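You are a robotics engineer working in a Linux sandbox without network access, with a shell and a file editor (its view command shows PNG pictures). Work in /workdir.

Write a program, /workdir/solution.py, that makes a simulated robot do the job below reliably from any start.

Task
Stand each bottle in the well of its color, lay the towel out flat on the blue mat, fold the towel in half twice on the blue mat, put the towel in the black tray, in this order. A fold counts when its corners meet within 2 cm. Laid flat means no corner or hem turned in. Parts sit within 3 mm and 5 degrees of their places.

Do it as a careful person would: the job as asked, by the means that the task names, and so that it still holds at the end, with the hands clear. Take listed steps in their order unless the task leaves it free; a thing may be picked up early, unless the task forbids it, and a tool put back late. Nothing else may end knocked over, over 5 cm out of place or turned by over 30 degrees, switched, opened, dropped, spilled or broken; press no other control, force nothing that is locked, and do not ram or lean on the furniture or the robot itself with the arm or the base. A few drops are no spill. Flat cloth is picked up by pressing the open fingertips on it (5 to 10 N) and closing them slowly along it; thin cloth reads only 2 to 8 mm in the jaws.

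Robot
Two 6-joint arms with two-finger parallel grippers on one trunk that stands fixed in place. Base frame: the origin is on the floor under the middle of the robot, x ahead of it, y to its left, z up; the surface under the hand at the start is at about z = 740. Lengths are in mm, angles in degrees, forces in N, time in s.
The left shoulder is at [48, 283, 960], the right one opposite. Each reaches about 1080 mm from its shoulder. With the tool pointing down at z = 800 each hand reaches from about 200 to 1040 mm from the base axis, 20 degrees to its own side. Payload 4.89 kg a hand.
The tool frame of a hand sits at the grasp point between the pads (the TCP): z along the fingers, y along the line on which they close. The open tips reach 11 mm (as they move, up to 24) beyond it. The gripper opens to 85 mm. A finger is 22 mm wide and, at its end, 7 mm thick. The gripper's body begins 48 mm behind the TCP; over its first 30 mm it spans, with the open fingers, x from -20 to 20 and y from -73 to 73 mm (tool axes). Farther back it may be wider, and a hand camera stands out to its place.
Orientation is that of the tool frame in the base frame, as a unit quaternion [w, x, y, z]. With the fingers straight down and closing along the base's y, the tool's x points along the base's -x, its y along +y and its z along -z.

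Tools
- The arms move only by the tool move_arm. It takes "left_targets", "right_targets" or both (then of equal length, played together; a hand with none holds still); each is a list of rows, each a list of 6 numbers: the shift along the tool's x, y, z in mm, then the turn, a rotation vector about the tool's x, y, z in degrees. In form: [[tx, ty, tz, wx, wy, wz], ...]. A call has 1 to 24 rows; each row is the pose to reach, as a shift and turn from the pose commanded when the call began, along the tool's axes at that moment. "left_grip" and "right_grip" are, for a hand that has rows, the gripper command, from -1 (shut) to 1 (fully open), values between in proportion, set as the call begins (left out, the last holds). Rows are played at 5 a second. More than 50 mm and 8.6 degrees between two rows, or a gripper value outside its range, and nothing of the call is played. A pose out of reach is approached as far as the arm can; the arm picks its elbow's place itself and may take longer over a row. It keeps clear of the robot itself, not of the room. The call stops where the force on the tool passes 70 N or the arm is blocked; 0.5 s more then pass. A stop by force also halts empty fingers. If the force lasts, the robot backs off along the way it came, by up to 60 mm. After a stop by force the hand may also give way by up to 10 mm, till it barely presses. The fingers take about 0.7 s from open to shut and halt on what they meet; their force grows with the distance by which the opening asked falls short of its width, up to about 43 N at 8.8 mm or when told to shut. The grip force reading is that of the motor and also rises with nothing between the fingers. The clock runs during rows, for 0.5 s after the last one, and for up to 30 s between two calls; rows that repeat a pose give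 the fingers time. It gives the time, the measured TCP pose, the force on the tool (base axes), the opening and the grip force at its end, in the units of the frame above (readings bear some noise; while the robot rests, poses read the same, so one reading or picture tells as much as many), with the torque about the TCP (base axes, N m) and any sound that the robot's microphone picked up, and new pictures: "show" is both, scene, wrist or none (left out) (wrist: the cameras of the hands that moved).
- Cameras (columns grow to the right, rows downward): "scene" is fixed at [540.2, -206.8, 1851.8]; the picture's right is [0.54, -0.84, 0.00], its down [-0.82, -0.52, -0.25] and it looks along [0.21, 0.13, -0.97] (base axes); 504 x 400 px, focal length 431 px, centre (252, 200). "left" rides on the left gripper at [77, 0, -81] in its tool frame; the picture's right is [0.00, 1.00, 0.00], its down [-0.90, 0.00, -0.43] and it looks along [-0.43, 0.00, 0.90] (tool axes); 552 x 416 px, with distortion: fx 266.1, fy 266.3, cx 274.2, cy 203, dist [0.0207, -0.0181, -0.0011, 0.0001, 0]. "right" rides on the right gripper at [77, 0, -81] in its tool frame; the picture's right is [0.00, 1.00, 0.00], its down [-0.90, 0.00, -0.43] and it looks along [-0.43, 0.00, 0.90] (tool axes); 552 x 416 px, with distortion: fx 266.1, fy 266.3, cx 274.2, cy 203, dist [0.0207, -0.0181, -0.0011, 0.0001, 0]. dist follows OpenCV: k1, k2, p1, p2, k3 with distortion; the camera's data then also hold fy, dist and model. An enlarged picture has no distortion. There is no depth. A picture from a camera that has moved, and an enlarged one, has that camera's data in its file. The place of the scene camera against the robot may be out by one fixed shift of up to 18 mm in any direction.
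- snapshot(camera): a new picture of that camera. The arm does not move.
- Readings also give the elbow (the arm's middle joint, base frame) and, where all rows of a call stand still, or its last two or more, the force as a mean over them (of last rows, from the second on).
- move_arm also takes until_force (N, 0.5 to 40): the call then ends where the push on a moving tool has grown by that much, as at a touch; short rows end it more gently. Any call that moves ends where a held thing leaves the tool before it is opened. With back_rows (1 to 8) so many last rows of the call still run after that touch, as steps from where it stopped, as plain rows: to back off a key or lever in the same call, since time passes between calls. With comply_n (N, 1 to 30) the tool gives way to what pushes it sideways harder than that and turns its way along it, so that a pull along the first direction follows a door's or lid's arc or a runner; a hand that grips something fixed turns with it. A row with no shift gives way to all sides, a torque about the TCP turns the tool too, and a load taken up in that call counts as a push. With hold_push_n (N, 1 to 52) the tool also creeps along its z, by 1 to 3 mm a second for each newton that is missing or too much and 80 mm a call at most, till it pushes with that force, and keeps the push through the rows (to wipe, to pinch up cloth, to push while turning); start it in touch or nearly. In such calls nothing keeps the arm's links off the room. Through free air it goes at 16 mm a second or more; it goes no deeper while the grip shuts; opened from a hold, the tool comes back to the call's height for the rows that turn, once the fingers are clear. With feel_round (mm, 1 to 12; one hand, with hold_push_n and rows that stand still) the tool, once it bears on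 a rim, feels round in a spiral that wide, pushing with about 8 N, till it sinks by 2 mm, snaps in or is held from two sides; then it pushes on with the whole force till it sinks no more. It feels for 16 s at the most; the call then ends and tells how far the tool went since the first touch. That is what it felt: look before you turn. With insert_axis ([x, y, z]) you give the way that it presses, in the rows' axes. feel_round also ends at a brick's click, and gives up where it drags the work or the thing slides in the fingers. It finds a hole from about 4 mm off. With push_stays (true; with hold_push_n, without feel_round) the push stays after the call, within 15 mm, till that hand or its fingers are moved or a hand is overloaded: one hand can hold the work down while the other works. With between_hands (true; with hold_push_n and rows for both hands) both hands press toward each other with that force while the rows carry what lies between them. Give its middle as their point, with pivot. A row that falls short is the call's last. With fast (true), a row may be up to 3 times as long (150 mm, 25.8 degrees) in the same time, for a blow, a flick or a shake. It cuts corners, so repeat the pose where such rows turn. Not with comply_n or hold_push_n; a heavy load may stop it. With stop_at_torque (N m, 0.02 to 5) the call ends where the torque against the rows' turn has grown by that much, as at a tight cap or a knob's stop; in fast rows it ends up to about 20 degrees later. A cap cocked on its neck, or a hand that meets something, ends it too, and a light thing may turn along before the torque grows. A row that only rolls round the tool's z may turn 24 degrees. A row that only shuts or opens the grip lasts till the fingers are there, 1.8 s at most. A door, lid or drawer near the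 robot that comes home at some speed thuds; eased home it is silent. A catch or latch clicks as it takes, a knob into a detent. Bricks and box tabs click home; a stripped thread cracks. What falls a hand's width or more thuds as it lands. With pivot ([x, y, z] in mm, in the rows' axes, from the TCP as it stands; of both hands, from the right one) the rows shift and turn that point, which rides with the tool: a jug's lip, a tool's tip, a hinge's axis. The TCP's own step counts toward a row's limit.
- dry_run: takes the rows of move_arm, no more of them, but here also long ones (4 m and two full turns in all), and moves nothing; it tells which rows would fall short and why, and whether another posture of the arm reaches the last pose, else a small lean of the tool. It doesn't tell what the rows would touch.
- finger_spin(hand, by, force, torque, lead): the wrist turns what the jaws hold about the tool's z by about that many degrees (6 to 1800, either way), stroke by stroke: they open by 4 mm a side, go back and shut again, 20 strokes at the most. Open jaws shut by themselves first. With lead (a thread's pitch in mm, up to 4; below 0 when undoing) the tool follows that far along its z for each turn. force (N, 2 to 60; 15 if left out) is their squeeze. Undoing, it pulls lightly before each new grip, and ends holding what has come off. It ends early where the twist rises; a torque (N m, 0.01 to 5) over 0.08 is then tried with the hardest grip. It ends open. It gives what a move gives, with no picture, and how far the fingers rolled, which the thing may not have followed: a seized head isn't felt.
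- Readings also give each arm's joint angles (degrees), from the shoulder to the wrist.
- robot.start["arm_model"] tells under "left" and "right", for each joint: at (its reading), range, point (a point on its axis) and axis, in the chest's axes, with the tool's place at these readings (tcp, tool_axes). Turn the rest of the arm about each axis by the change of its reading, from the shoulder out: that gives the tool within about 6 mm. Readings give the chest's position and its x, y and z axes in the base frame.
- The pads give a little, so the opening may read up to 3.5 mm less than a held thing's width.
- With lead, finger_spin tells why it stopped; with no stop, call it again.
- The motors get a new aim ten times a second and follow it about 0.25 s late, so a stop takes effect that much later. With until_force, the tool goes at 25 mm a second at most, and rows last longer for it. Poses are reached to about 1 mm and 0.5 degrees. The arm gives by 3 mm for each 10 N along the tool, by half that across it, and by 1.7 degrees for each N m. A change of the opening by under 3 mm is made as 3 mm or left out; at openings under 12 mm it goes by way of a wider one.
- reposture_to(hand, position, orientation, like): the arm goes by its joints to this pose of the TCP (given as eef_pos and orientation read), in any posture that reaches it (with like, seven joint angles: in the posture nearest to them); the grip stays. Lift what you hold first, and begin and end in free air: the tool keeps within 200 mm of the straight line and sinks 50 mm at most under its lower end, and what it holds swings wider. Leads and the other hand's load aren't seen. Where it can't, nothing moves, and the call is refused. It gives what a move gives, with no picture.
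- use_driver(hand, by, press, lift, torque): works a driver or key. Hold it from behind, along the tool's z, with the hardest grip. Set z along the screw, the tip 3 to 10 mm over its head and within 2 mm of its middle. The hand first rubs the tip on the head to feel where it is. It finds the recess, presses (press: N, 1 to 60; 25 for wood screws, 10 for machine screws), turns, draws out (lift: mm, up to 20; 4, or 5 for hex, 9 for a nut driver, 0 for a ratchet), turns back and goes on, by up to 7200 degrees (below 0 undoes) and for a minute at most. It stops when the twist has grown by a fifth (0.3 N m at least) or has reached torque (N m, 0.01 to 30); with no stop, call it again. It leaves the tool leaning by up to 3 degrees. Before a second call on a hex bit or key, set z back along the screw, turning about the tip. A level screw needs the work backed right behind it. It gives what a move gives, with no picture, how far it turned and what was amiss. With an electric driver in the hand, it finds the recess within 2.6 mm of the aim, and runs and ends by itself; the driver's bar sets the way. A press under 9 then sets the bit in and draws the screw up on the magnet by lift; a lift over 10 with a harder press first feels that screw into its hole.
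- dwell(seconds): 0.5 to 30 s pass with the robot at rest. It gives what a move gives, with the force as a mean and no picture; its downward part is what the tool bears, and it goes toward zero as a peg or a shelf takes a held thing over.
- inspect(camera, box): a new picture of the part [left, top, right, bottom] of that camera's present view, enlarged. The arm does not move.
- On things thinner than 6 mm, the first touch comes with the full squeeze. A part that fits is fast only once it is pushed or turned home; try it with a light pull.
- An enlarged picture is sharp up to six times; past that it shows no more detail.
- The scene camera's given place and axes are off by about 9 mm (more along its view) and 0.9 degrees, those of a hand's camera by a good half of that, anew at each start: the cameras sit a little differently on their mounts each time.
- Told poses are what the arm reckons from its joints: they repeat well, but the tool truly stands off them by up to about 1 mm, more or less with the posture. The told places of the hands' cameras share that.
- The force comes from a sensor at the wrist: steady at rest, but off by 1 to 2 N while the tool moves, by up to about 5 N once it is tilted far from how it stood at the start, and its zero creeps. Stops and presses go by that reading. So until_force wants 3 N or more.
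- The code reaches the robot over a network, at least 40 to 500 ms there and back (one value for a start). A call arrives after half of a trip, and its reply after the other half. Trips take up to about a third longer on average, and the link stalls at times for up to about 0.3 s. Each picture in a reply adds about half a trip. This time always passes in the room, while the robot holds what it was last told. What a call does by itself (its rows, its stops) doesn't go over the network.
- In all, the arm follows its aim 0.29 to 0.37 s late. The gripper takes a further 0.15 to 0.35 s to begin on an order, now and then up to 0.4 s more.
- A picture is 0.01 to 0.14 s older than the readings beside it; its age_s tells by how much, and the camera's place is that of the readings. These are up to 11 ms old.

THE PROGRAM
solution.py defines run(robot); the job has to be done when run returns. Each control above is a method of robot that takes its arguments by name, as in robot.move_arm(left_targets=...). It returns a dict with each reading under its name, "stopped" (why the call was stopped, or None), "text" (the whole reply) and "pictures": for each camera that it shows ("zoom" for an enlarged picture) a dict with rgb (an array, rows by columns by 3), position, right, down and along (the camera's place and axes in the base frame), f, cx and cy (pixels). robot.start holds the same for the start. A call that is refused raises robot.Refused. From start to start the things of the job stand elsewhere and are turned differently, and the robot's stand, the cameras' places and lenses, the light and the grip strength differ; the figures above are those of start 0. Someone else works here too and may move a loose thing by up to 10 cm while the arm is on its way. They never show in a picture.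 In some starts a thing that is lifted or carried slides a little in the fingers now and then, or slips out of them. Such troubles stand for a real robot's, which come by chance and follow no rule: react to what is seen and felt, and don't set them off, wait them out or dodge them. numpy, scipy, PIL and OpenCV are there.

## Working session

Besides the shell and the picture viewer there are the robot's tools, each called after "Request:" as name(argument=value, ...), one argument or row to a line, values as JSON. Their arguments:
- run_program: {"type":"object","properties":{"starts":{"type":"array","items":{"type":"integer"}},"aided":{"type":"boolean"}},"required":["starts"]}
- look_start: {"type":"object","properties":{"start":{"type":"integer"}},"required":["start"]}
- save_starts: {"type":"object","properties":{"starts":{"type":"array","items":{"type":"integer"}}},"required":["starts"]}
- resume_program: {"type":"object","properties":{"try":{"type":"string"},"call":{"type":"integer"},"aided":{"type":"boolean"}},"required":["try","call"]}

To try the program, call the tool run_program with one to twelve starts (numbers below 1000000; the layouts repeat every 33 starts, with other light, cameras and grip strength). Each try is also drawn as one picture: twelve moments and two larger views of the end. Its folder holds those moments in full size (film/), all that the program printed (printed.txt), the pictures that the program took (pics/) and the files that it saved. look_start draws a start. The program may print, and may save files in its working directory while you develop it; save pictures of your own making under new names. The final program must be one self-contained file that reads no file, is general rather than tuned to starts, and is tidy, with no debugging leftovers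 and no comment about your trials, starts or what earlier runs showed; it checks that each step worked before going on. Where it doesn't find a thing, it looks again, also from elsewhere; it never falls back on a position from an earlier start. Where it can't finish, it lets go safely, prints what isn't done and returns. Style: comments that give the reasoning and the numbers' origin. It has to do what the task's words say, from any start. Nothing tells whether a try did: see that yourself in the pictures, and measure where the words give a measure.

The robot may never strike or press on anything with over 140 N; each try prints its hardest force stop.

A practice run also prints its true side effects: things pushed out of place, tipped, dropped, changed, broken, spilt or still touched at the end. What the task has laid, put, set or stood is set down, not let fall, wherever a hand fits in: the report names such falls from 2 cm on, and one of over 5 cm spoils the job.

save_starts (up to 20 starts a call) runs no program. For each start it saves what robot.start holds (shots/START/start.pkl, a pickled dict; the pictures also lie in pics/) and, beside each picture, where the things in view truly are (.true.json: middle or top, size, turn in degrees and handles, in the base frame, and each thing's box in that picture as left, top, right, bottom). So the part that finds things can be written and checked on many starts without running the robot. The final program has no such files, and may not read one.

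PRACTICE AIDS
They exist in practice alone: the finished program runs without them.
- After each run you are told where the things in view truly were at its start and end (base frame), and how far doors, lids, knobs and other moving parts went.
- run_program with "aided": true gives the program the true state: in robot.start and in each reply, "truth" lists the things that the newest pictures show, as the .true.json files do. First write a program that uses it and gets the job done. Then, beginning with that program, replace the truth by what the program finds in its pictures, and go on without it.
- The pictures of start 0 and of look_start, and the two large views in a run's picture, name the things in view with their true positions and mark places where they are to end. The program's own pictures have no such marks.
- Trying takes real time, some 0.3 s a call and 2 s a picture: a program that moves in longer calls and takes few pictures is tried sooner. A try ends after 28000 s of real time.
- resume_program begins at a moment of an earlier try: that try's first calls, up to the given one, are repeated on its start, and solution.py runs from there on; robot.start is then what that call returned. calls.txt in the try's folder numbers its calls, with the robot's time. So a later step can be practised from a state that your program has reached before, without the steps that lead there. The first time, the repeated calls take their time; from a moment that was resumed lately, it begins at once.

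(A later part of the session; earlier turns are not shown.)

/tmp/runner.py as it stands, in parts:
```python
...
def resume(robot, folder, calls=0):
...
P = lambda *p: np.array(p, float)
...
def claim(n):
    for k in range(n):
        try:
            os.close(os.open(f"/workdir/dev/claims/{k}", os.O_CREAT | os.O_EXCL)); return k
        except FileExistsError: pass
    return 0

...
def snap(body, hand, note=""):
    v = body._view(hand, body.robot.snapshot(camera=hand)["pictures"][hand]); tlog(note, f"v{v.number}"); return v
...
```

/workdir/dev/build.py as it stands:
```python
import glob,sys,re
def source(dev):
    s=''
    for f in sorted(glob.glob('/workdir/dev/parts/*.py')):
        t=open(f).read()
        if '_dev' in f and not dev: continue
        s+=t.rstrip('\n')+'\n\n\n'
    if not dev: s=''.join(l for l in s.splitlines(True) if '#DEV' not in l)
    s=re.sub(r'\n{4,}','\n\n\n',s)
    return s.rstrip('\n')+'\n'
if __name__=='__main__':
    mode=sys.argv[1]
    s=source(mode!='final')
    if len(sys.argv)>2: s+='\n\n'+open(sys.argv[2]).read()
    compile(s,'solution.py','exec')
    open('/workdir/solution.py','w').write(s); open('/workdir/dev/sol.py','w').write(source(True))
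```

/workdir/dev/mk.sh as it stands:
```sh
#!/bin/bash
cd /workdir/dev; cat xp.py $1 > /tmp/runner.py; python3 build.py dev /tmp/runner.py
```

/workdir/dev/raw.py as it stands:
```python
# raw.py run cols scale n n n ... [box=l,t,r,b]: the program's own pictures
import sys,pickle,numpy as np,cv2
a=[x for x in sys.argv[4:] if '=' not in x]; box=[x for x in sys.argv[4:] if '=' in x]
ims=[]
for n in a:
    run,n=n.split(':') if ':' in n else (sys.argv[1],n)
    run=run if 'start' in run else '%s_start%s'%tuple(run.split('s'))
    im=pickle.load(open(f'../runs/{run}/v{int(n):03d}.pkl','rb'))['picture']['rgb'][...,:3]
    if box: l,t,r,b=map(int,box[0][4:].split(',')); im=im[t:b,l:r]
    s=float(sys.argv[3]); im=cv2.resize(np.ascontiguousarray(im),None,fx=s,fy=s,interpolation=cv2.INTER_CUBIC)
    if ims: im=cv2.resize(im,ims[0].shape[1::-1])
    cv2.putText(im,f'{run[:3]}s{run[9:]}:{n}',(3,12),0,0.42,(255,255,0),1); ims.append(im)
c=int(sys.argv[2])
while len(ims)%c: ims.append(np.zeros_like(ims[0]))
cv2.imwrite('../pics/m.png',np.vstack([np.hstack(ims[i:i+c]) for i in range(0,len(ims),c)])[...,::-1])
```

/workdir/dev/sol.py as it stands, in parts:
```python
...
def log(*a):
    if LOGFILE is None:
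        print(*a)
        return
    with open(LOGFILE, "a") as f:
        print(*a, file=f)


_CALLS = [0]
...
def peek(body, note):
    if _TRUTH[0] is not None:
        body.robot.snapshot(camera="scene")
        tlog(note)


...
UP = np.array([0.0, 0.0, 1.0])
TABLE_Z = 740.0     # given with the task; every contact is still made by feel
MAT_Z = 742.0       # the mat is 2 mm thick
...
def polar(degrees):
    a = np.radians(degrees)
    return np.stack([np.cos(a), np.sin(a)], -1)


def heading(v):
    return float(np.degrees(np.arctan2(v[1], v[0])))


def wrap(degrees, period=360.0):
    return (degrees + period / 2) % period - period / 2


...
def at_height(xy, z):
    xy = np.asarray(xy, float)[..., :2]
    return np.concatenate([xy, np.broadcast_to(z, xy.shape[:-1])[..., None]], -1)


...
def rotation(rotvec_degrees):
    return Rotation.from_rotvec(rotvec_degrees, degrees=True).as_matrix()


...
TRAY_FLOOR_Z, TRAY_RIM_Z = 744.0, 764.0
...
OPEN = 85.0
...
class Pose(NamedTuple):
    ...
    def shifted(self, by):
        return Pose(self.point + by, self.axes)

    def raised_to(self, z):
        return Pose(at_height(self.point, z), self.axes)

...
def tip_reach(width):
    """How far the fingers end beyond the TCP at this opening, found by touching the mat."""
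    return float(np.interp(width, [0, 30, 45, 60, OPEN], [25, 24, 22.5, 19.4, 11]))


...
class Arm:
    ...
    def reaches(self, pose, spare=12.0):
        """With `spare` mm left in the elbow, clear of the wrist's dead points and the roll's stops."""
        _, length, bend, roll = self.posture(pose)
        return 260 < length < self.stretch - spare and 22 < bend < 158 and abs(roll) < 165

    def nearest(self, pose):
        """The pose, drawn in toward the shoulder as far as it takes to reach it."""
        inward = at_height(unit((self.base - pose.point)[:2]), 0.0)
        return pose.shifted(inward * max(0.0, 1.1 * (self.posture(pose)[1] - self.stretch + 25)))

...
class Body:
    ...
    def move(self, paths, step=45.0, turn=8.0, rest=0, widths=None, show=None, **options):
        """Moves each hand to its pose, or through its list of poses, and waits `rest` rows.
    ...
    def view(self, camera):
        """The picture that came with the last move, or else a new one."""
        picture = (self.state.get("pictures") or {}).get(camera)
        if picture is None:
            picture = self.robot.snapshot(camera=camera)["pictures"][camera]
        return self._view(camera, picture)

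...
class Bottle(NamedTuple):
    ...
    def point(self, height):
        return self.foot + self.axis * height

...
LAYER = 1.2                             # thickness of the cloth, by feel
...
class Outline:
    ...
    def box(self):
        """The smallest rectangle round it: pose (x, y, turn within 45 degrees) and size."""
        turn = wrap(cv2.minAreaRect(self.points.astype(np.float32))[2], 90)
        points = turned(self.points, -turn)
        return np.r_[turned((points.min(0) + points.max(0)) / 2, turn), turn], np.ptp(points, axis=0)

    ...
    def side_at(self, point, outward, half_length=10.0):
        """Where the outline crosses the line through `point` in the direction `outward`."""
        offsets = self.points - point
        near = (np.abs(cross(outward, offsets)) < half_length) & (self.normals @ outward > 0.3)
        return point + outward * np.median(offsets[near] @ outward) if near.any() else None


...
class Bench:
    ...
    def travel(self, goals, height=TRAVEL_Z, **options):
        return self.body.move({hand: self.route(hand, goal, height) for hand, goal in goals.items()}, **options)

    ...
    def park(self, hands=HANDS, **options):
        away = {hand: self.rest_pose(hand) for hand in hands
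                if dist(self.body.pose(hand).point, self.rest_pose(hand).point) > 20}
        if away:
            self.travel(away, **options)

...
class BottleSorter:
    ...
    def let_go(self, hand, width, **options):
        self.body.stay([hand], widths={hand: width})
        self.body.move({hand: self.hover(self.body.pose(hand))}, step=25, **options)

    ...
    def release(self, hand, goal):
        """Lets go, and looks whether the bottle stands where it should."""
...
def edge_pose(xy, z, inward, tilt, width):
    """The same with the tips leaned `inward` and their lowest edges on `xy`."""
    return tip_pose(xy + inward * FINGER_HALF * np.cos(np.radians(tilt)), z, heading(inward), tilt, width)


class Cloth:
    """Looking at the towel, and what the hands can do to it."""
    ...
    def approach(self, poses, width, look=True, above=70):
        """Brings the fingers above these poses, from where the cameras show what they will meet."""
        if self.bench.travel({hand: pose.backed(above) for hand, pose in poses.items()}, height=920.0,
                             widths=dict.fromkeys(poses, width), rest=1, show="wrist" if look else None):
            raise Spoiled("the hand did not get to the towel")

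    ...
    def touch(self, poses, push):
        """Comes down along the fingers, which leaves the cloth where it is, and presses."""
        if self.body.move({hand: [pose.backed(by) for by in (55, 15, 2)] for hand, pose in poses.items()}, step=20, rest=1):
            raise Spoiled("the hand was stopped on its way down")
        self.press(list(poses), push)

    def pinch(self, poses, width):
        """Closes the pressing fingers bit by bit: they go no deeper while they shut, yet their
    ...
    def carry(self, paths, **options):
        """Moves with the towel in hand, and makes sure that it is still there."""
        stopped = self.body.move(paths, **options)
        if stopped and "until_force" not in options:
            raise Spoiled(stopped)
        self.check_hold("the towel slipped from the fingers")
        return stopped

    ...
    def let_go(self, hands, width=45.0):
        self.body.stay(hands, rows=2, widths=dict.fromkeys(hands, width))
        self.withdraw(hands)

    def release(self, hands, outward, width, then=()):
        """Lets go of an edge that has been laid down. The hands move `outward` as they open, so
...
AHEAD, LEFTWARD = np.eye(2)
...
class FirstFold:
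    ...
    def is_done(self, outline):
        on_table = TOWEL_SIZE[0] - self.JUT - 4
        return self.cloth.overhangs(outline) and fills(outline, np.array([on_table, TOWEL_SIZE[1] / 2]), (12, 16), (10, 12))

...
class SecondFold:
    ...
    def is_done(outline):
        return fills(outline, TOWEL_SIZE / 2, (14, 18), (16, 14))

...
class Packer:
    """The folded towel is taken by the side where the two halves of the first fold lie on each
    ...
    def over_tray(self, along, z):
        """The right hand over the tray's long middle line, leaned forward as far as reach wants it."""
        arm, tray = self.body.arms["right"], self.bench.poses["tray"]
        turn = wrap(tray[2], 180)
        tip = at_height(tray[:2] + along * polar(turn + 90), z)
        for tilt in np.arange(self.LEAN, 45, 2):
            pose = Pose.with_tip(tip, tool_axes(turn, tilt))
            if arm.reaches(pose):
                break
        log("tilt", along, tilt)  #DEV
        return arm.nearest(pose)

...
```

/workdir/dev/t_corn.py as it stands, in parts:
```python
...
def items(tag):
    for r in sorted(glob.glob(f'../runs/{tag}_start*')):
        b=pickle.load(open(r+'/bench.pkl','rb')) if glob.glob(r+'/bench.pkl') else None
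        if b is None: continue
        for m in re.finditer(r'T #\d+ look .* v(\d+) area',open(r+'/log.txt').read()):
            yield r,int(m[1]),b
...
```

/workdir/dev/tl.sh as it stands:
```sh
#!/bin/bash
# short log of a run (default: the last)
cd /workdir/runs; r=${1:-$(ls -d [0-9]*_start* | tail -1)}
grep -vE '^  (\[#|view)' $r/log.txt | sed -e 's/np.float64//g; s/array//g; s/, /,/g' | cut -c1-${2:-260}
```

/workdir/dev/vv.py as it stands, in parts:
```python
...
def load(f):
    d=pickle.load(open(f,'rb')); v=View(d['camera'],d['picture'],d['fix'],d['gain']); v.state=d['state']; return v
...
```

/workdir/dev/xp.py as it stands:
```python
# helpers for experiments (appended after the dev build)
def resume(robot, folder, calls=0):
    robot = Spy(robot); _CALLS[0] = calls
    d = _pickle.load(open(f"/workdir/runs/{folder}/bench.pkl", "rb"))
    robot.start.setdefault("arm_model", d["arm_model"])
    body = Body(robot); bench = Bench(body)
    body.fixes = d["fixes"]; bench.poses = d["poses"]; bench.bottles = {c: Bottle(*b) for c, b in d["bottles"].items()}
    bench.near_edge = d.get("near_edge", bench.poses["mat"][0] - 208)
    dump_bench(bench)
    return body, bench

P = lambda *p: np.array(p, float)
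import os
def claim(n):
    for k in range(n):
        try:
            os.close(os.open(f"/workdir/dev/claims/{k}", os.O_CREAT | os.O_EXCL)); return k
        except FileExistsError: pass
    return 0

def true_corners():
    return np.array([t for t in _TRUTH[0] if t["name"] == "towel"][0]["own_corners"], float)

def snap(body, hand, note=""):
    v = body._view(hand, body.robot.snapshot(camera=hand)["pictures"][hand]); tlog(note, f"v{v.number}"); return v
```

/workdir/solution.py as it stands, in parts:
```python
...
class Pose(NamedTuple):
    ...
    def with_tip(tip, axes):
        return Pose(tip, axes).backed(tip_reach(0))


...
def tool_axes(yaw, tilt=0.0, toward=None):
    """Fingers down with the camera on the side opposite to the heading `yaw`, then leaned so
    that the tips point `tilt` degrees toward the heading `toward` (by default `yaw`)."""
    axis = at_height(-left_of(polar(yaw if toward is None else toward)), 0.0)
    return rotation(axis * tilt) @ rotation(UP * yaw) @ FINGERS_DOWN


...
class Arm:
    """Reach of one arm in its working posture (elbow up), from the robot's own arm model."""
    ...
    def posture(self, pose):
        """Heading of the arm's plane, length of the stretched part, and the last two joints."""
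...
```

View /workdir/pics/m.png

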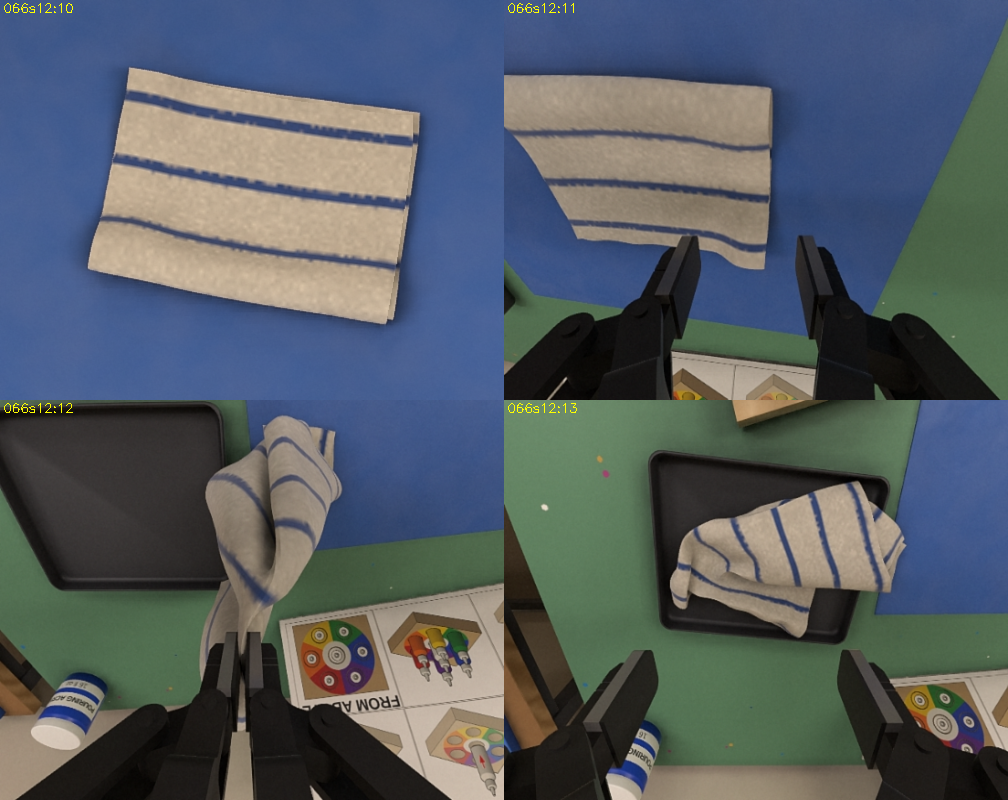

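```bash
cd /workdir/dev; python3 - <<'E'
import sys,pickle; sys.path.insert(0,'/workdir')
from solution import *
st=pickle.load(open('/workdir/shots/0/start.pkl','rb'))
print({k:np.round(v,1).tolist() for k,v in st['arm_model']['right'].items() if k in('range','at')})
arm=Arm('right',st)
for tip in [(730,0,745),(865,-400,760),(930,-400,850),(1000,-400,900),(1060,-400,900),(880,-528,760),(1040,-528,900),(880,-294,760),(1040,-294,900)]:
    for t in range(0,60,2):
        p=Pose.with_tip(np.array(tip,float),tool_axes(180,t,0))
        if arm.posture(p)[1]<arm.stretch-12: break
    print(tip,t,np.round(arm.posture(p)))
E
```

```text
{'at': [4.4, 5.1, 0.0, 91.7, 96.8, 90.0, 4.5], 'range': [[-170.0, 170.0], [-95.0, 112.0], [0.0, 0.0], [2.0, 164.0], [-66.0, 273.0], [-170.0, 170.0], [-175.0, 175.0]]}
(730, 0, 745) 0 [  22.  681.   90. -158.]
(865, -400, 760) 0 [ -8. 697.  90. 172.]
(930, -400, 850) 0 [ -8. 776.  90. 172.]
(1000, -400, 900) 12 [ -7. 797.  88. 173.]
(1060, -400, 900) 24 [ -7. 803.  87. 173.]
(880, -528, 760) 0 [-17. 719.  90. 163.]
(1040, -528, 900) 22 [-16. 798.  84. 165.]
(880, -294, 760) 0 [ -1. 722.  90. 179.]
(1040, -294, 900) 22 [ -1. 800.  90. 180.]
```

```bash
cd /workdir/dev; cat > r3.py <<'E'
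def over(bench, u, z, lean=0):
    arm, tray = bench.body.arms["right"], bench.poses["tray"]
    turn = wrap(tray[2], 180)
    tip = at_height(tray[:2] + u * polar(turn), z)
    for tilt in np.arange(lean, 45, 2):
        pose = Pose.with_tip(tip, tool_axes(turn, tilt))
        if arm.reaches(pose): break
    return arm.nearest(pose)

def run(robot):
    body, bench = resume(robot, "066_start12", 183)
    cloth = Cloth(bench); packer = Packer(cloth)
    k = claim(4)
    W, inset, tilt = [(48, 2, 10), (66, 2, 10), (36, 2, 10), (48, 2, 0)][k]
    log("variant", W, inset, tilt)
    try:
        outline = cloth.look()
        pose, _ = outline.box(); inward = polar(pose[2])
        edge = outline.side_at(pose[:2], -inward, 20)
        grip = {"right": edge_pose(edge + inset * inward, MAT_Z + 4 * LAYER, inward, tilt, W)}
        cloth.approach(grip, W, look=False)
        cloth.pinch(grip, W); peek(body, "pinched")
        here = body.pose("right")
        lift = [here.shifted(np.array([x, 0, z], float)) for x, z in ((0, 25), (35, 100), (90, 175))]
        look = Pose.with_tip(P(760, 260, 850), rotation(P(-70, 0, 0)) @ tool_axes(-90))
        cloth.carry({"right": lift}, step=22, rest=3)
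        bench.travel({"left": look}, height=900.0, rest=1, show="wrist"); body.view("left"); snap(body, "right"); peek(body, "hanging")
        bench.park(["left"])
        cloth.carry({"right": [over(bench, 40, TRAY_FLOOR_Z + 185), over(bench, 110, TRAY_FLOOR_Z + 165)]}, step=22, rest=3)
        peek(body, "over the tray")
        cloth.carry({"right": [over(bench, u, TRAY_FLOOR_Z + z) for u, z in ((105, 140), (70, 115), (10, 62), (-40, 28), (-63, 15))]}, step=14, rest=1)
        peek(body, "in the tray")
        cloth.let_go(["right"], 60.0)
        log("tray", packer.is_done())
    except Spoiled as e: log("SPOILED", e)
    log("calls", _CALLS[0])
E
rm -f claims/*; ./mk.sh r3.py; python3 -c "import sys; sys.path.insert(0,'/workdir'); import solution"
```

```text
(no output)
```

Request:
resume_program(
  try="066_start12",
  call=183,
  aided=true,
)

```text
start 12: the program ran to its end; ended at 518 s after 25 calls; force stops 0; side effects: none; picture: runs/067_start12/film.png
truly, at the start (base frame, mm): color wheel caddy middle [693.0, -364.0, 758.0], turned 13.0 degrees; white squeeze bottle middle [786.0, 2.0, 798.0], turned 166.0 degrees; red squeeze bottle middle [925.0, 39.0, 798.0], turned 22.0 degrees; orange squeeze bottle middle [830.0, -162.0, 798.0], turned 179.0 degrees; yellow squeeze bottle middle [913.0, -148.0, 798.0], turned 59.0 degrees; green squeeze bottle middle [679.0, 35.0, 798.0], turned 78.0 degrees; blue squeeze bottle middle [773.0, -81.0, 798.0], turned 124.0 degrees; purple squeeze bottle middle [910.0, -52.0, 798.0], turned -178.0 degrees; towel middle [826.0, 359.0, 760.0], its own corners [[809.0, 337.0, 753.0], [912.0, 256.0, 758.0], [873.0, 362.0, 758.0], [728.0, 466.0, 741.0]], 27% lying open; blue mat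 top [815.0, -15.0, 742.0], turned -90.0 degrees; linen tray top [925.0, -398.0, 744.0], turned -96.0 degrees; black tray middle [925.0, -398.0, 752.0], turned -96.0 degrees
truly, at the end (base frame, mm): color wheel caddy middle [693.0, -364.0, 758.0], turned 13.0 degrees; white squeeze bottle middle [693.0, -365.0, 804.0], turned 166.0 degrees; red squeeze bottle middle [709.0, -312.0, 804.0], turned 92.0 degrees; orange squeeze bottle middle [747.0, -351.0, 804.0], turned -161.0 degrees; yellow squeeze bottle middle [731.0, -405.0, 804.0], turned 59.0 degrees; green squeeze bottle middle [678.0, -416.0, 804.0], turned 62.0 degrees; blue squeeze bottle middle [640.0, -377.0, 804.0], turned 134.0 degrees; purple squeeze bottle middle [656.0, -324.0, 804.0], turned 147.0 degrees; towel middle [944.0, -352.0, 764.0], its own corners [[982.0, -230.0, 743.0], [977.0, -229.0, 743.0], [986.0, -408.0, 745.0], [970.0, -473.0, 745.0]], 25% lying open; blue mat top [815.0, -15.0, 742.0], turned -90.0 degrees; linen tray top [925.0, -398.0, 744.0], turned -96.0 degrees; black tray middle [925.0, -398.0, 752.0], turned -96.0 degrees; blue paint jar middle [1240.0, -621.0, 791.0], turned -108.0 degrees
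```

```bash
/workdir/dev/tl.sh; cd /workdir/dev; grep -B4 "pinched" ../runs/067_start12/log.txt | cut -c1-120; python3 raw.py 067s12 3 0.8 3 4 5
```

```text
variant 48 2 10
T #185 look [[870,-99,746],[872,-99,745],[869,-91,743],[866,-95,752]] 0.26 767.0 d01 2 d23 10 d03 8 d12 9 max 10 v2 area 0.250 open 1.00 [797.   -2.3   0. ] [149.  203.6] [144.6 199.1] [149.  203.6] [(872,-99,0.9),(871,99,1.0),(726,100,0.0),(723,-104,0.1)]
T #193 pinched [[865,-100,746],[867,-100,745],[865,-92,743],[858,-77,753]] 0.23 790.0 d01 2 d23 19 d03 25 d12 8 max 26
T #197  [[836,-96,744],[834,-94,743],[772,-49,756],[913,-31,832]] 0.15 941.0 d01 3 d23 161 d03 134 d12 78 max 161 v4
T #198 hanging [[836,-96,744],[834,-94,743],[772,-49,756],[913,-31,832]] 0.15 941.0 d01 3 d23 161 d03 134 d12 78 max 161
T #203 over the tray [[979,-225,743],[956,-223,743],[999,-414,745],[1106,-441,827]] 0.21 938.0 d01 23 d23 137 d03 264 d12 196 max 278
T #205 in the tray [[982,-230,743],[977,-229,743],[988,-405,745],[983,-458,745]] 0.25 797.0 d01 5 d23 53 d03 228 d12 176 max 229
T #208 look [[982,-230,743],[977,-229,743],[986,-408,745],[970,-473,745]] 0.25 798.0 d01 5 d23 67 d03 243 d12 179 max 244 v5 area 0.266 open 0.35 [ 948.6 -354.7  -30. ] [160.4 272.2] [110.  208.5] [151.6 268.6] [(974,-478,0.1),(1062,-287,0.0),(1029,-238,0.7),(
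fills [-38.   10.5] [-19.3  45.8] [ 3.6 70.6] [12.4 74.2] 1.064
tray False
calls 208
  [#189 472.9s/264] R[732.6  -1.3 771.3] e[0.3 0.1 1.2] F[-1.1 -0.6  8.3] w35.2 T[-11.7   4.   -2.9] lev0.34 {'hold_push
  [#190 474.4s/278] R[732.8  -1.1 771.9] e[0.2 0.2 0.6] F[-1.4  0.3  7.3] w23.7 T[-13.9   5.   -3.5] lev0.55 {'hold_push
  [#191 476.2s/293] R[733.3  -1.  771.8] e[ 0.5  0.1 -0.1] F[-0.2  1.2  8.9] w12.0 T[-20.    7.   -3.4] lev0.56 {'hold_p
  [#192 482.0s/333] R[733.9  -1.1 771.8] e[ 0.6 -0.1  0. ] F[3.1 0.2 8.8] w4.4 T[-11.7  -4.1  -2.9] lev0.20 {'hold_push_
T #193 pinched [[865, -100, 746], [867, -100, 745], [865, -92, 743], [858, -77, 753]] 0.23 790.0 d01 2 d23 19 d03 25 d12
```

View /workdir/pics/m.png

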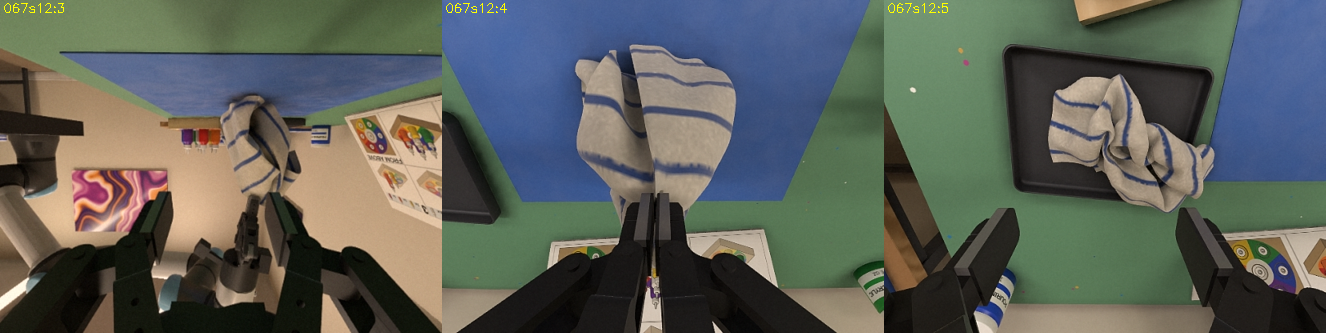

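```bash
cd /workdir/dev; cat > r3.py <<'E'
def face(tip, pitch, turn=0.0, toe=0.0):
    axes = rotation(turn * UP) @ rotation([0, 90 - pitch, 0]) @ rotation(toe * UP) @ tool_axes(90, 90, 0)
    return Pose.with_tip(np.array(tip, float), axes)

def over(bench, u, z, lean=0):
    arm, tray = bench.body.arms["right"], bench.poses["tray"]
    turn = wrap(tray[2], 180)
    tip = at_height(tray[:2] + u * polar(turn), z)
    for tilt in np.arange(lean, 60, 2):
        pose = face(tip, tilt, turn)
        if arm.reaches(pose): break
    return arm.nearest(pose)

def shallow(cloth, edge, inward, D, slope=10.0, push=5.0):
    body = cloth.body; W = D + 8
    axes = tool_axes(heading(inward) + 90, slope, heading(inward)); s = abs(axes[2, 1])
    grip = Pose(at_height(edge + (D - W / 2) * inward, MAT_Z + (W / 2 + 7) * s + 1) - tip_reach(W) * axes[:, 2], axes)
    cloth.approach({"right": grip}, W, look=False)
    cloth.touch({"right": grip}, push); cloth.holding.add("right")
    start = body.pose("right")
    for opening in np.linspace(W, 0, int(np.ceil(W / 12)) + 1)[1:]:
        aim = start.shifted(at_height(inward * (W - max(opening, 4)) / 2, 0.0)).raised_to(body.pose("right").point[2])
        body.move({"right": aim}, rest=1, widths={"right": opening}, hold_push_n=push)
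    snap(body, "right", "scooped")

def run(robot):
    body, bench = resume(robot, "066_start12", 183)
    cloth = Cloth(bench); packer = Packer(cloth)
    k = claim(4)
    D, slope, jut = [(16, 10, 30), (24, 10, 30), (12, 10, 30), (16, 20, 30)][k]
    log("variant", D, slope, jut)
    E = bench.near_edge
    try:
        outline = cloth.look()
        pose, _ = outline.box(); inward = polar(pose[2])
        edge = outline.side_at(pose[:2], -inward, 20)
        shallow(cloth, edge, inward, D, slope)
        here = body.pose("right"); y = here.tip[1]
        cloth.carry({"right": [here.shifted(P(-6, 0, 5)), here.shifted(P(E - jut + 6 - here.tip[0], 0, 5))]}, step=12, rest=1)
        snap(body, "right", "dragged")
        cloth.release(["right"], -AHEAD, 30.0)
        outline = cloth.look()
        at = lambda x, z, p: face((E + x, y, TABLE_Z + z), p, 0, 16)
        bench.travel({"right": at(-45, 90, 45)}, height=900.0, widths={"right": OPEN})
        body.move({"right": [at(-37, 0, 72), at(7, 0, 72)]}, step=15, rest=1, show="wrist"); body.view("right")
        body.move({"right": at(-1, 5, 72)}, widths={"right": 45.0})
        body.move({"right": at(-5, 5, 72)}, rest=3, widths={"right": 0.0}); cloth.holding.add("right")
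        snap(body, "right", "gripped")
        cloth.carry({"right": [at(5, 45, 55), face((E + 50, y, 850), 30), face((E + 130, y, 925), 10)]}, step=18, rest=3)
        look = Pose.with_tip(P(E + 130, 260, 850), rotation(P(70, 0, 0)).T @ tool_axes(-90))
        snap(body, "right"); peek(body, "hanging")
        cloth.carry({"right": [face((860, -220, 925), 10), over(bench, 40, TRAY_FLOOR_Z + 180, 10), over(bench, 110, TRAY_FLOOR_Z + 160, 10)]}, step=22, rest=3)
        snap(body, "right", "over the tray")
        cloth.carry({"right": [over(bench, u, TRAY_FLOOR_Z + z, t) for u, z, t in ((105, 135, 10), (70, 110, 20), (15, 60, 20), (-30, 28, 15), (-52, 16, 10))]}, step=14, rest=1)
        snap(body, "right", "in the tray")
        cloth.release(["right"], -polar(wrap(bench.poses["tray"][2], 180)), 28.0)
        log("tray", packer.is_done())
    except Spoiled as e: log("SPOILED", e)
    log("calls", _CALLS[0])
E
rm -f claims/*; ./mk.sh r3.py; python3 -c "import sys; sys.path.insert(0,'/workdir'); import solution"
```

```text
(no output)
```

Request:
resume_program(
  try="066_start12",
  call=183,
  aided=true,
)

```text
start 12: the program ran to its end; ended at 545 s after 39 calls; force stops 0; side effects: none; picture: runs/068_start12/film.png
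truly, at the start (base frame, mm): color wheel caddy middle [693.0, -364.0, 758.0], turned 13.0 degrees; white squeeze bottle middle [786.0, 2.0, 798.0], turned 166.0 degrees; red squeeze bottle middle [925.0, 39.0, 798.0], turned 22.0 degrees; orange squeeze bottle middle [830.0, -162.0, 798.0], turned 179.0 degrees; yellow squeeze bottle middle [913.0, -148.0, 798.0], turned 59.0 degrees; green squeeze bottle middle [679.0, 35.0, 798.0], turned 78.0 degrees; blue squeeze bottle middle [773.0, -81.0, 798.0], turned 124.0 degrees; purple squeeze bottle middle [910.0, -52.0, 798.0], turned -178.0 degrees; towel middle [826.0, 359.0, 760.0], its own corners [[809.0, 337.0, 753.0], [912.0, 256.0, 758.0], [873.0, 362.0, 758.0], [728.0, 466.0, 741.0]], 27% lying open; blue mat top [815.0, -15.0, 742.0], turned -90.0 degrees; linen tray top [925.0, -398.0, 744.0], turned -96.0 degrees; black tray middle [925.0, -398.0, 752.0], turned -96.0 degrees
truly, at the end (base frame, mm): color wheel caddy middle [693.0, -364.0, 758.0], turned 13.0 degrees; white squeeze bottle middle [693.0, -365.0, 804.0], turned 166.0 degrees; red squeeze bottle middle [709.0, -312.0, 804.0], turned 92.0 degrees; orange squeeze bottle middle [747.0, -351.0, 804.0], turned -161.0 degrees; yellow squeeze bottle middle [731.0, -405.0, 804.0], turned 59.0 degrees; green squeeze bottle middle [678.0, -416.0, 804.0], turned 62.0 degrees; blue squeeze bottle middle [640.0, -377.0, 804.0], turned 134.0 degrees; purple squeeze bottle middle [656.0, -324.0, 804.0], turned 147.0 degrees; towel middle [906.0, -406.0, 752.0], its own corners [[946.0, -517.0, 745.0], [948.0, -514.0, 745.0], [943.0, -483.0, 745.0], [942.0, -511.0, 751.0]], 24% lying open; blue mat top [815.0, -15.0, 742.0], turned -90.0 degrees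; linen tray top [925.0, -398.0, 744.0], turned -96.0 degrees; black tray middle [925.0, -398.0, 752.0], turned -96.0 degrees; blue paint jar middle [1240.0, -621.0, 791.0], turned -108.0 degrees
```

```bash
/workdir/dev/tl.sh "" 180; cd /workdir/dev; grep -B2 -E "scooped|gripped" ../runs/068_start12/log.txt | grep '^  \['| cut -c1-120; python3 raw.py 068s12 4 0.6 3 4 6 7 8 9 10 11 12
```

```text
variant 16 10 30
T #185 look [[870,-99,746],[872,-99,745],[869,-91,743],[866,-95,752]] 0.26 767.0 d01 2 d23 10 d03 8 d12 9 max 10 v2 area 0.250 open 1.00 [797.   -2.3   0. ] [149.  203.6] [144.4 19
T #192 scooped [[869,-99,746],[871,-99,745],[868,-91,743],[865,-95,752]] 0.24 777.0 d01 2 d23 10 d03 8 d12 9 max 10 v3
T #194 dragged [[687,-102,746],[689,-102,745],[687,-93,743],[683,-98,752]] 0.23 775.0 d01 2 d23 11 d03 8 d12 9 max 11 v4
T #196 opened [[686,-102,746],[688,-102,744],[687,-93,743],[680,-99,752]] 0.23 766.0 d01 3 d23 13 d03 9 d12 9 max 13
T #205 look [[686,-102,746],[688,-102,744],[687,-93,743],[680,-99,752]] 0.23 766.0 d01 3 d23 13 d03 9 d12 9 max 13 v7 area 0.175 open 0.71 [639.  -4.   0.] [105. 201.] [102.  198.7
T #210 gripped [[684,-101,746],[686,-101,744],[687,-93,743],[678,-98,752]] 0.23 765.0 d01 3 d23 14 d03 9 d12 8 max 14 v12
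T #212  [[681,-72,816],[678,-61,809],[675,-49,804],[689,-75,827]] 0.09 955.0 d01 13 d23 37 d03 14 d12 13 max 37 v13
T #213 hanging [[681,-72,816],[678,-61,809],[674,-49,804],[689,-75,827]] 0.09 955.0 d01 13 d23 38 d03 14 d12 14 max 38
T #216 over the tray [[1005,-468,790],[1006,-461,783],[1003,-448,778],[1011,-474,801]] 0.1 933.0 d01 10 d23 36 d03 14 d12 14 max 36 v14
T #218 in the tray [[944,-516,745],[946,-514,745],[942,-483,745],[940,-510,751]] 0.21 793.0 d01 3 d23 28 d03 9 d12 31 max 33 v15
T #220 opened [[946,-517,745],[948,-514,745],[943,-483,745],[942,-511,751]] 0.23 784.0 d01 4 d23 29 d03 9 d12 31 max 34
T #222 look [[946,-517,745],[948,-514,745],[943,-483,745],[942,-511,751]] 0.24 783.0 d01 4 d23 29 d03 9 d12 31 max 34 v16 area 0.241 open 0.09 [ 903.4 -402.6  -14.5] [157.4 206.7] 
fills [-22.4  -1.4] [-5.6  2.6] [9.4 6.9] [9.4 8.7] 0.963
tray True
calls 222
  [#191 475.5s/37] R[733.2  -2.4 772.5] e[ 0.  -0.1  2.1] F[-1.3 -0.5  7.2] w4.8 T[2.  1.7 3.8] lev-10.01 {'hold_push_n'
  [#209 520.0s/129] R[552.4  -9.8 751.7] e[-1.9 -0.5 -0.7] F[-2.7 -3.3  0.1] w9.2 {'right_grip': -1.0} 
```

View /workdir/pics/m.png

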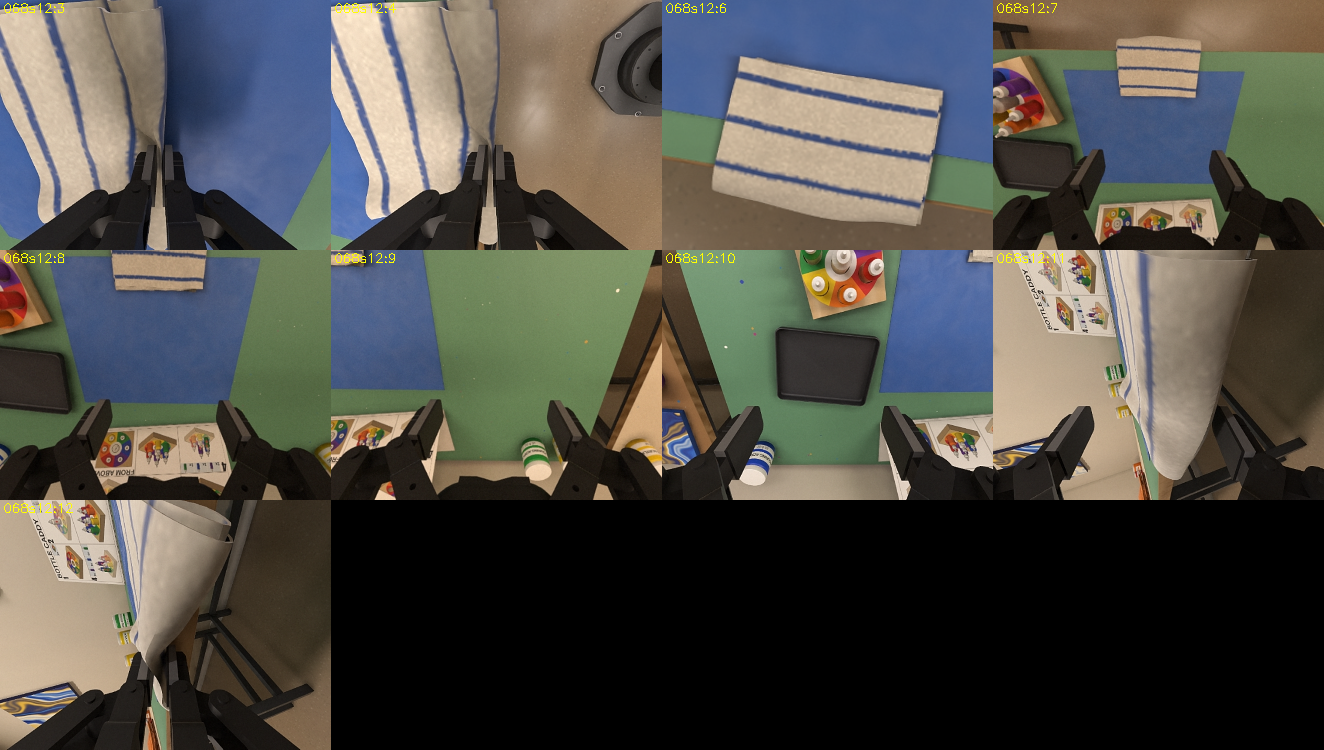

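```bash
cd /workdir/dev; python3 raw.py 068s12 2 0.9 13 14 15 16
```

```text
(no output)
```

View /workdir/pics/m.png

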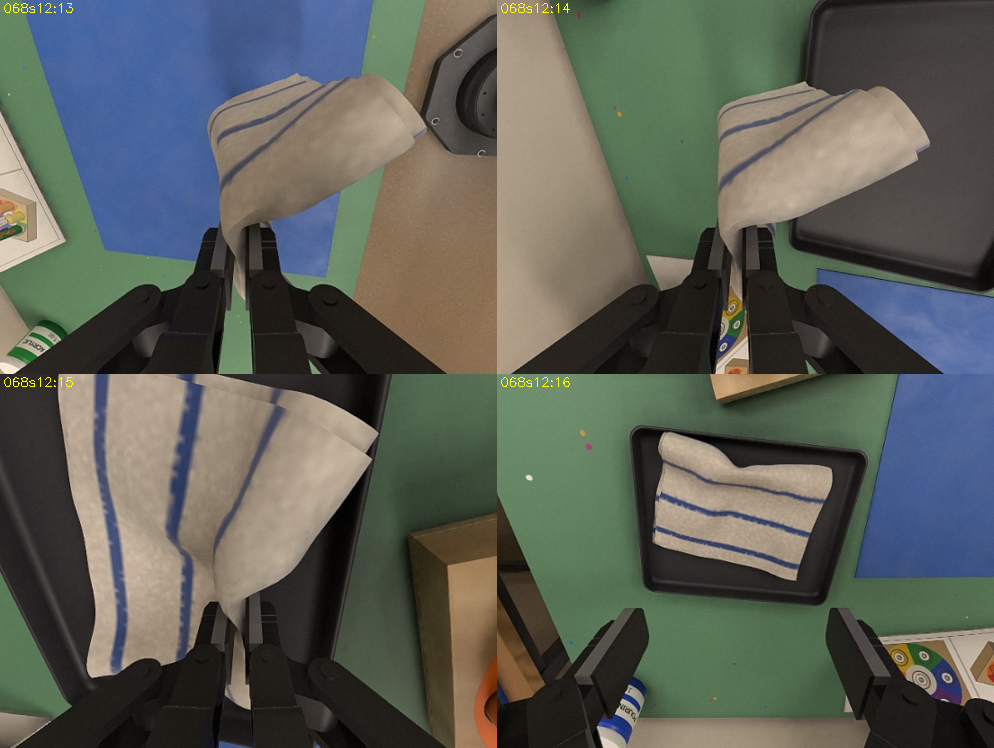

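```bash
cd /workdir/dev; python3 - <<'E'
s=open('r3.py').read()
s=s.replace('''def face(tip, pitch, turn=0.0, toe=0.0):
    axes = rotation(turn * UP) @ rotation([0, 90 - pitch, 0]) @ rotation(toe * UP) @ tool_axes(90, 90, 0)''','''def face(tip, pitch, turn=0.0, toe=0.0, yaw=90):
    axes = rotation(turn * UP) @ rotation([0, 90 - pitch, 0]) @ rotation(toe * UP) @ tool_axes(yaw, 90, 0)''')
s=s.replace("pose = face(tip, tilt, turn)","pose = face(tip, tilt, turn, 0, -90)")
s=s.replace("E - jut + 6 - here.tip[0]","E - jut + D - here.tip[0]").replace("[(16, 10, 30), (24, 10, 30), (12, 10, 30), (16, 20, 30)]","[(16, 10, 35), (16, 10, 28), (16, 10, 42), (16, 10, 35)]")
s=s.replace('''        outline = cloth.look()
        at = lambda''','''        at = lambda''')
s=s.replace("[face((860, -220, 925), 10), over(","[face((800, -100, 925), 0, 0, 0, -90), face((860, -220, 925), 10, 0, 0, -90), over(")
s=s.replace("((105, 135, 10), (70, 110, 20), (15, 60, 20), (-30, 28, 15), (-52, 16, 10))","((110, 130, 10), (80, 105, 20), (25, 58, 20), (-20, 28, 15), (jut - 5 - 76, 16, 10))")
open('r3.py','w').write(s)
E
rm -f claims/*; ./mk.sh r3.py
```

```text
(no output)
```

Request:
resume_program(
  try="066_start12",
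  call=183,
  aided=true,
)

```text
start 12: the program ran to its end; ended at 521 s after 30 calls; force stops 0; side effects: none; picture: runs/069_start12/film.png
truly, at the start (base frame, mm): color wheel caddy middle [693.0, -364.0, 758.0], turned 13.0 degrees; white squeeze bottle middle [786.0, 2.0, 798.0], turned 166.0 degrees; red squeeze bottle middle [925.0, 39.0, 798.0], turned 22.0 degrees; orange squeeze bottle middle [830.0, -162.0, 798.0], turned 179.0 degrees; yellow squeeze bottle middle [913.0, -148.0, 798.0], turned 59.0 degrees; green squeeze bottle middle [679.0, 35.0, 798.0], turned 78.0 degrees; blue squeeze bottle middle [773.0, -81.0, 798.0], turned 124.0 degrees; purple squeeze bottle middle [910.0, -52.0, 798.0], turned -178.0 degrees; towel middle [826.0, 359.0, 760.0], its own corners [[809.0, 337.0, 753.0], [912.0, 256.0, 758.0], [873.0, 362.0, 758.0], [728.0, 466.0, 741.0]], 27% lying open; blue mat top [815.0, -15.0, 742.0], turned -90.0 degrees; linen tray top [925.0, -398.0, 744.0], turned -96.0 degrees; black tray middle [925.0, -398.0, 752.0], turned -96.0 degrees
truly, at the end (base frame, mm): color wheel caddy middle [693.0, -364.0, 758.0], turned 13.0 degrees; white squeeze bottle middle [693.0, -365.0, 804.0], turned 166.0 degrees; red squeeze bottle middle [709.0, -312.0, 804.0], turned 92.0 degrees; orange squeeze bottle middle [747.0, -351.0, 804.0], turned -161.0 degrees; yellow squeeze bottle middle [731.0, -405.0, 804.0], turned 59.0 degrees; green squeeze bottle middle [678.0, -416.0, 804.0], turned 62.0 degrees; blue squeeze bottle middle [640.0, -377.0, 804.0], turned 134.0 degrees; purple squeeze bottle middle [656.0, -324.0, 804.0], turned 147.0 degrees; towel middle [927.0, -391.0, 755.0], its own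 corners [[1001.0, -293.0, 746.0], [993.0, -296.0, 768.0], [998.0, -338.0, 754.0], [983.0, -329.0, 745.0]], 24% lying open; blue mat top [815.0, -15.0, 742.0], turned -90.0 degrees; linen tray top [925.0, -398.0, 744.0], turned -96.0 degrees; black tray middle [925.0, -398.0, 752.0], turned -96.0 degrees; blue paint jar middle [1240.0, -621.0, 791.0], turned -108.0 degrees
```

```bash
/workdir/dev/tl.sh "" 180 | tail -n +3; cd /workdir/dev; grep -B2 -E "scooped|gripped" ../runs/069_start12/log.txt | grep '^  \['| cut -c1-120; python3 raw.py 069s12 3 0.75 5 6 7 8 9 10
```

```text
T #191 scooped [[870,-99,746],[872,-99,745],[869,-91,743],[866,-95,752]] 0.24 777.0 d01 2 d23 10 d03 8 d12 9 max 10 v3
T #193 dragged [[693,-99,746],[694,-100,745],[692,-91,743],[689,-96,752]] 0.23 774.0 d01 2 d23 11 d03 8 d12 9 max 11 v4
T #195 opened [[690,-100,746],[692,-101,744],[692,-91,743],[684,-98,752]] 0.24 766.0 d01 3 d23 14 d03 9 d12 10 max 14
T #201 gripped [[690,-102,746],[691,-102,744],[691,-92,743],[677,-98,751]] 0.23 770.0 d01 2 d23 17 d03 14 d12 10 max 17 v6
T #203  [[682,-55,791],[679,-42,789],[682,-27,798],[695,-64,817]] 0.1 955.0 d01 13 d23 44 d03 30 d12 18 max 44 v7
T #204 hanging [[682,-56,791],[679,-43,789],[682,-27,798],[695,-64,817]] 0.1 955.0 d01 13 d23 44 d03 30 d12 19 max 44
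T #207 over the tray [[1082,-368,775],[1083,-377,776],[1068,-400,784],[1042,-349,792]] 0.1 934.0 d01 9 d23 58 d03 47 d12 29 max 58 v8
T #209 in the tray [[1003,-295,745],[994,-297,768],[1000,-340,756],[984,-330,745]] 0.21 797.0 d01 25 d23 22 d03 40 d12 45 max 46 v9
T #211 opened [[1001,-293,747],[993,-295,767],[999,-337,754],[982,-329,745]] 0.22 794.0 d01 22 d23 21 d03 41 d12 44 max 45
T #213 look [[1001,-293,746],[993,-296,768],[998,-338,754],[983,-329,745]] 0.24 789.0 d01 24 d23 20 d03 40 d12 45 max 46 v10 area 0.236 open 0.00 [ 925.  -393.6    3. ] [167.7 202.
fills [-29.  -39.9] [ 2.6 -5.1] [11.2  4.4] [19.7  4.6] 0.943
tray False
calls 213
  [#190 474.5s/29] R[733.7  -2.6 773.2] e[ 1.2 -0.3  1.8] F[ 1.  -0.2  6.2] w4.4 T[ 4.  -4.9  0.9] lev-9.93 {'hold_push_
  [#200 491.9s/86] R[554.5  -9.  753.6] e[0.2 0.4 1.2] F[ 1.1 -2.8  3.1] w3.2 {'right_grip': -1.0} 
```

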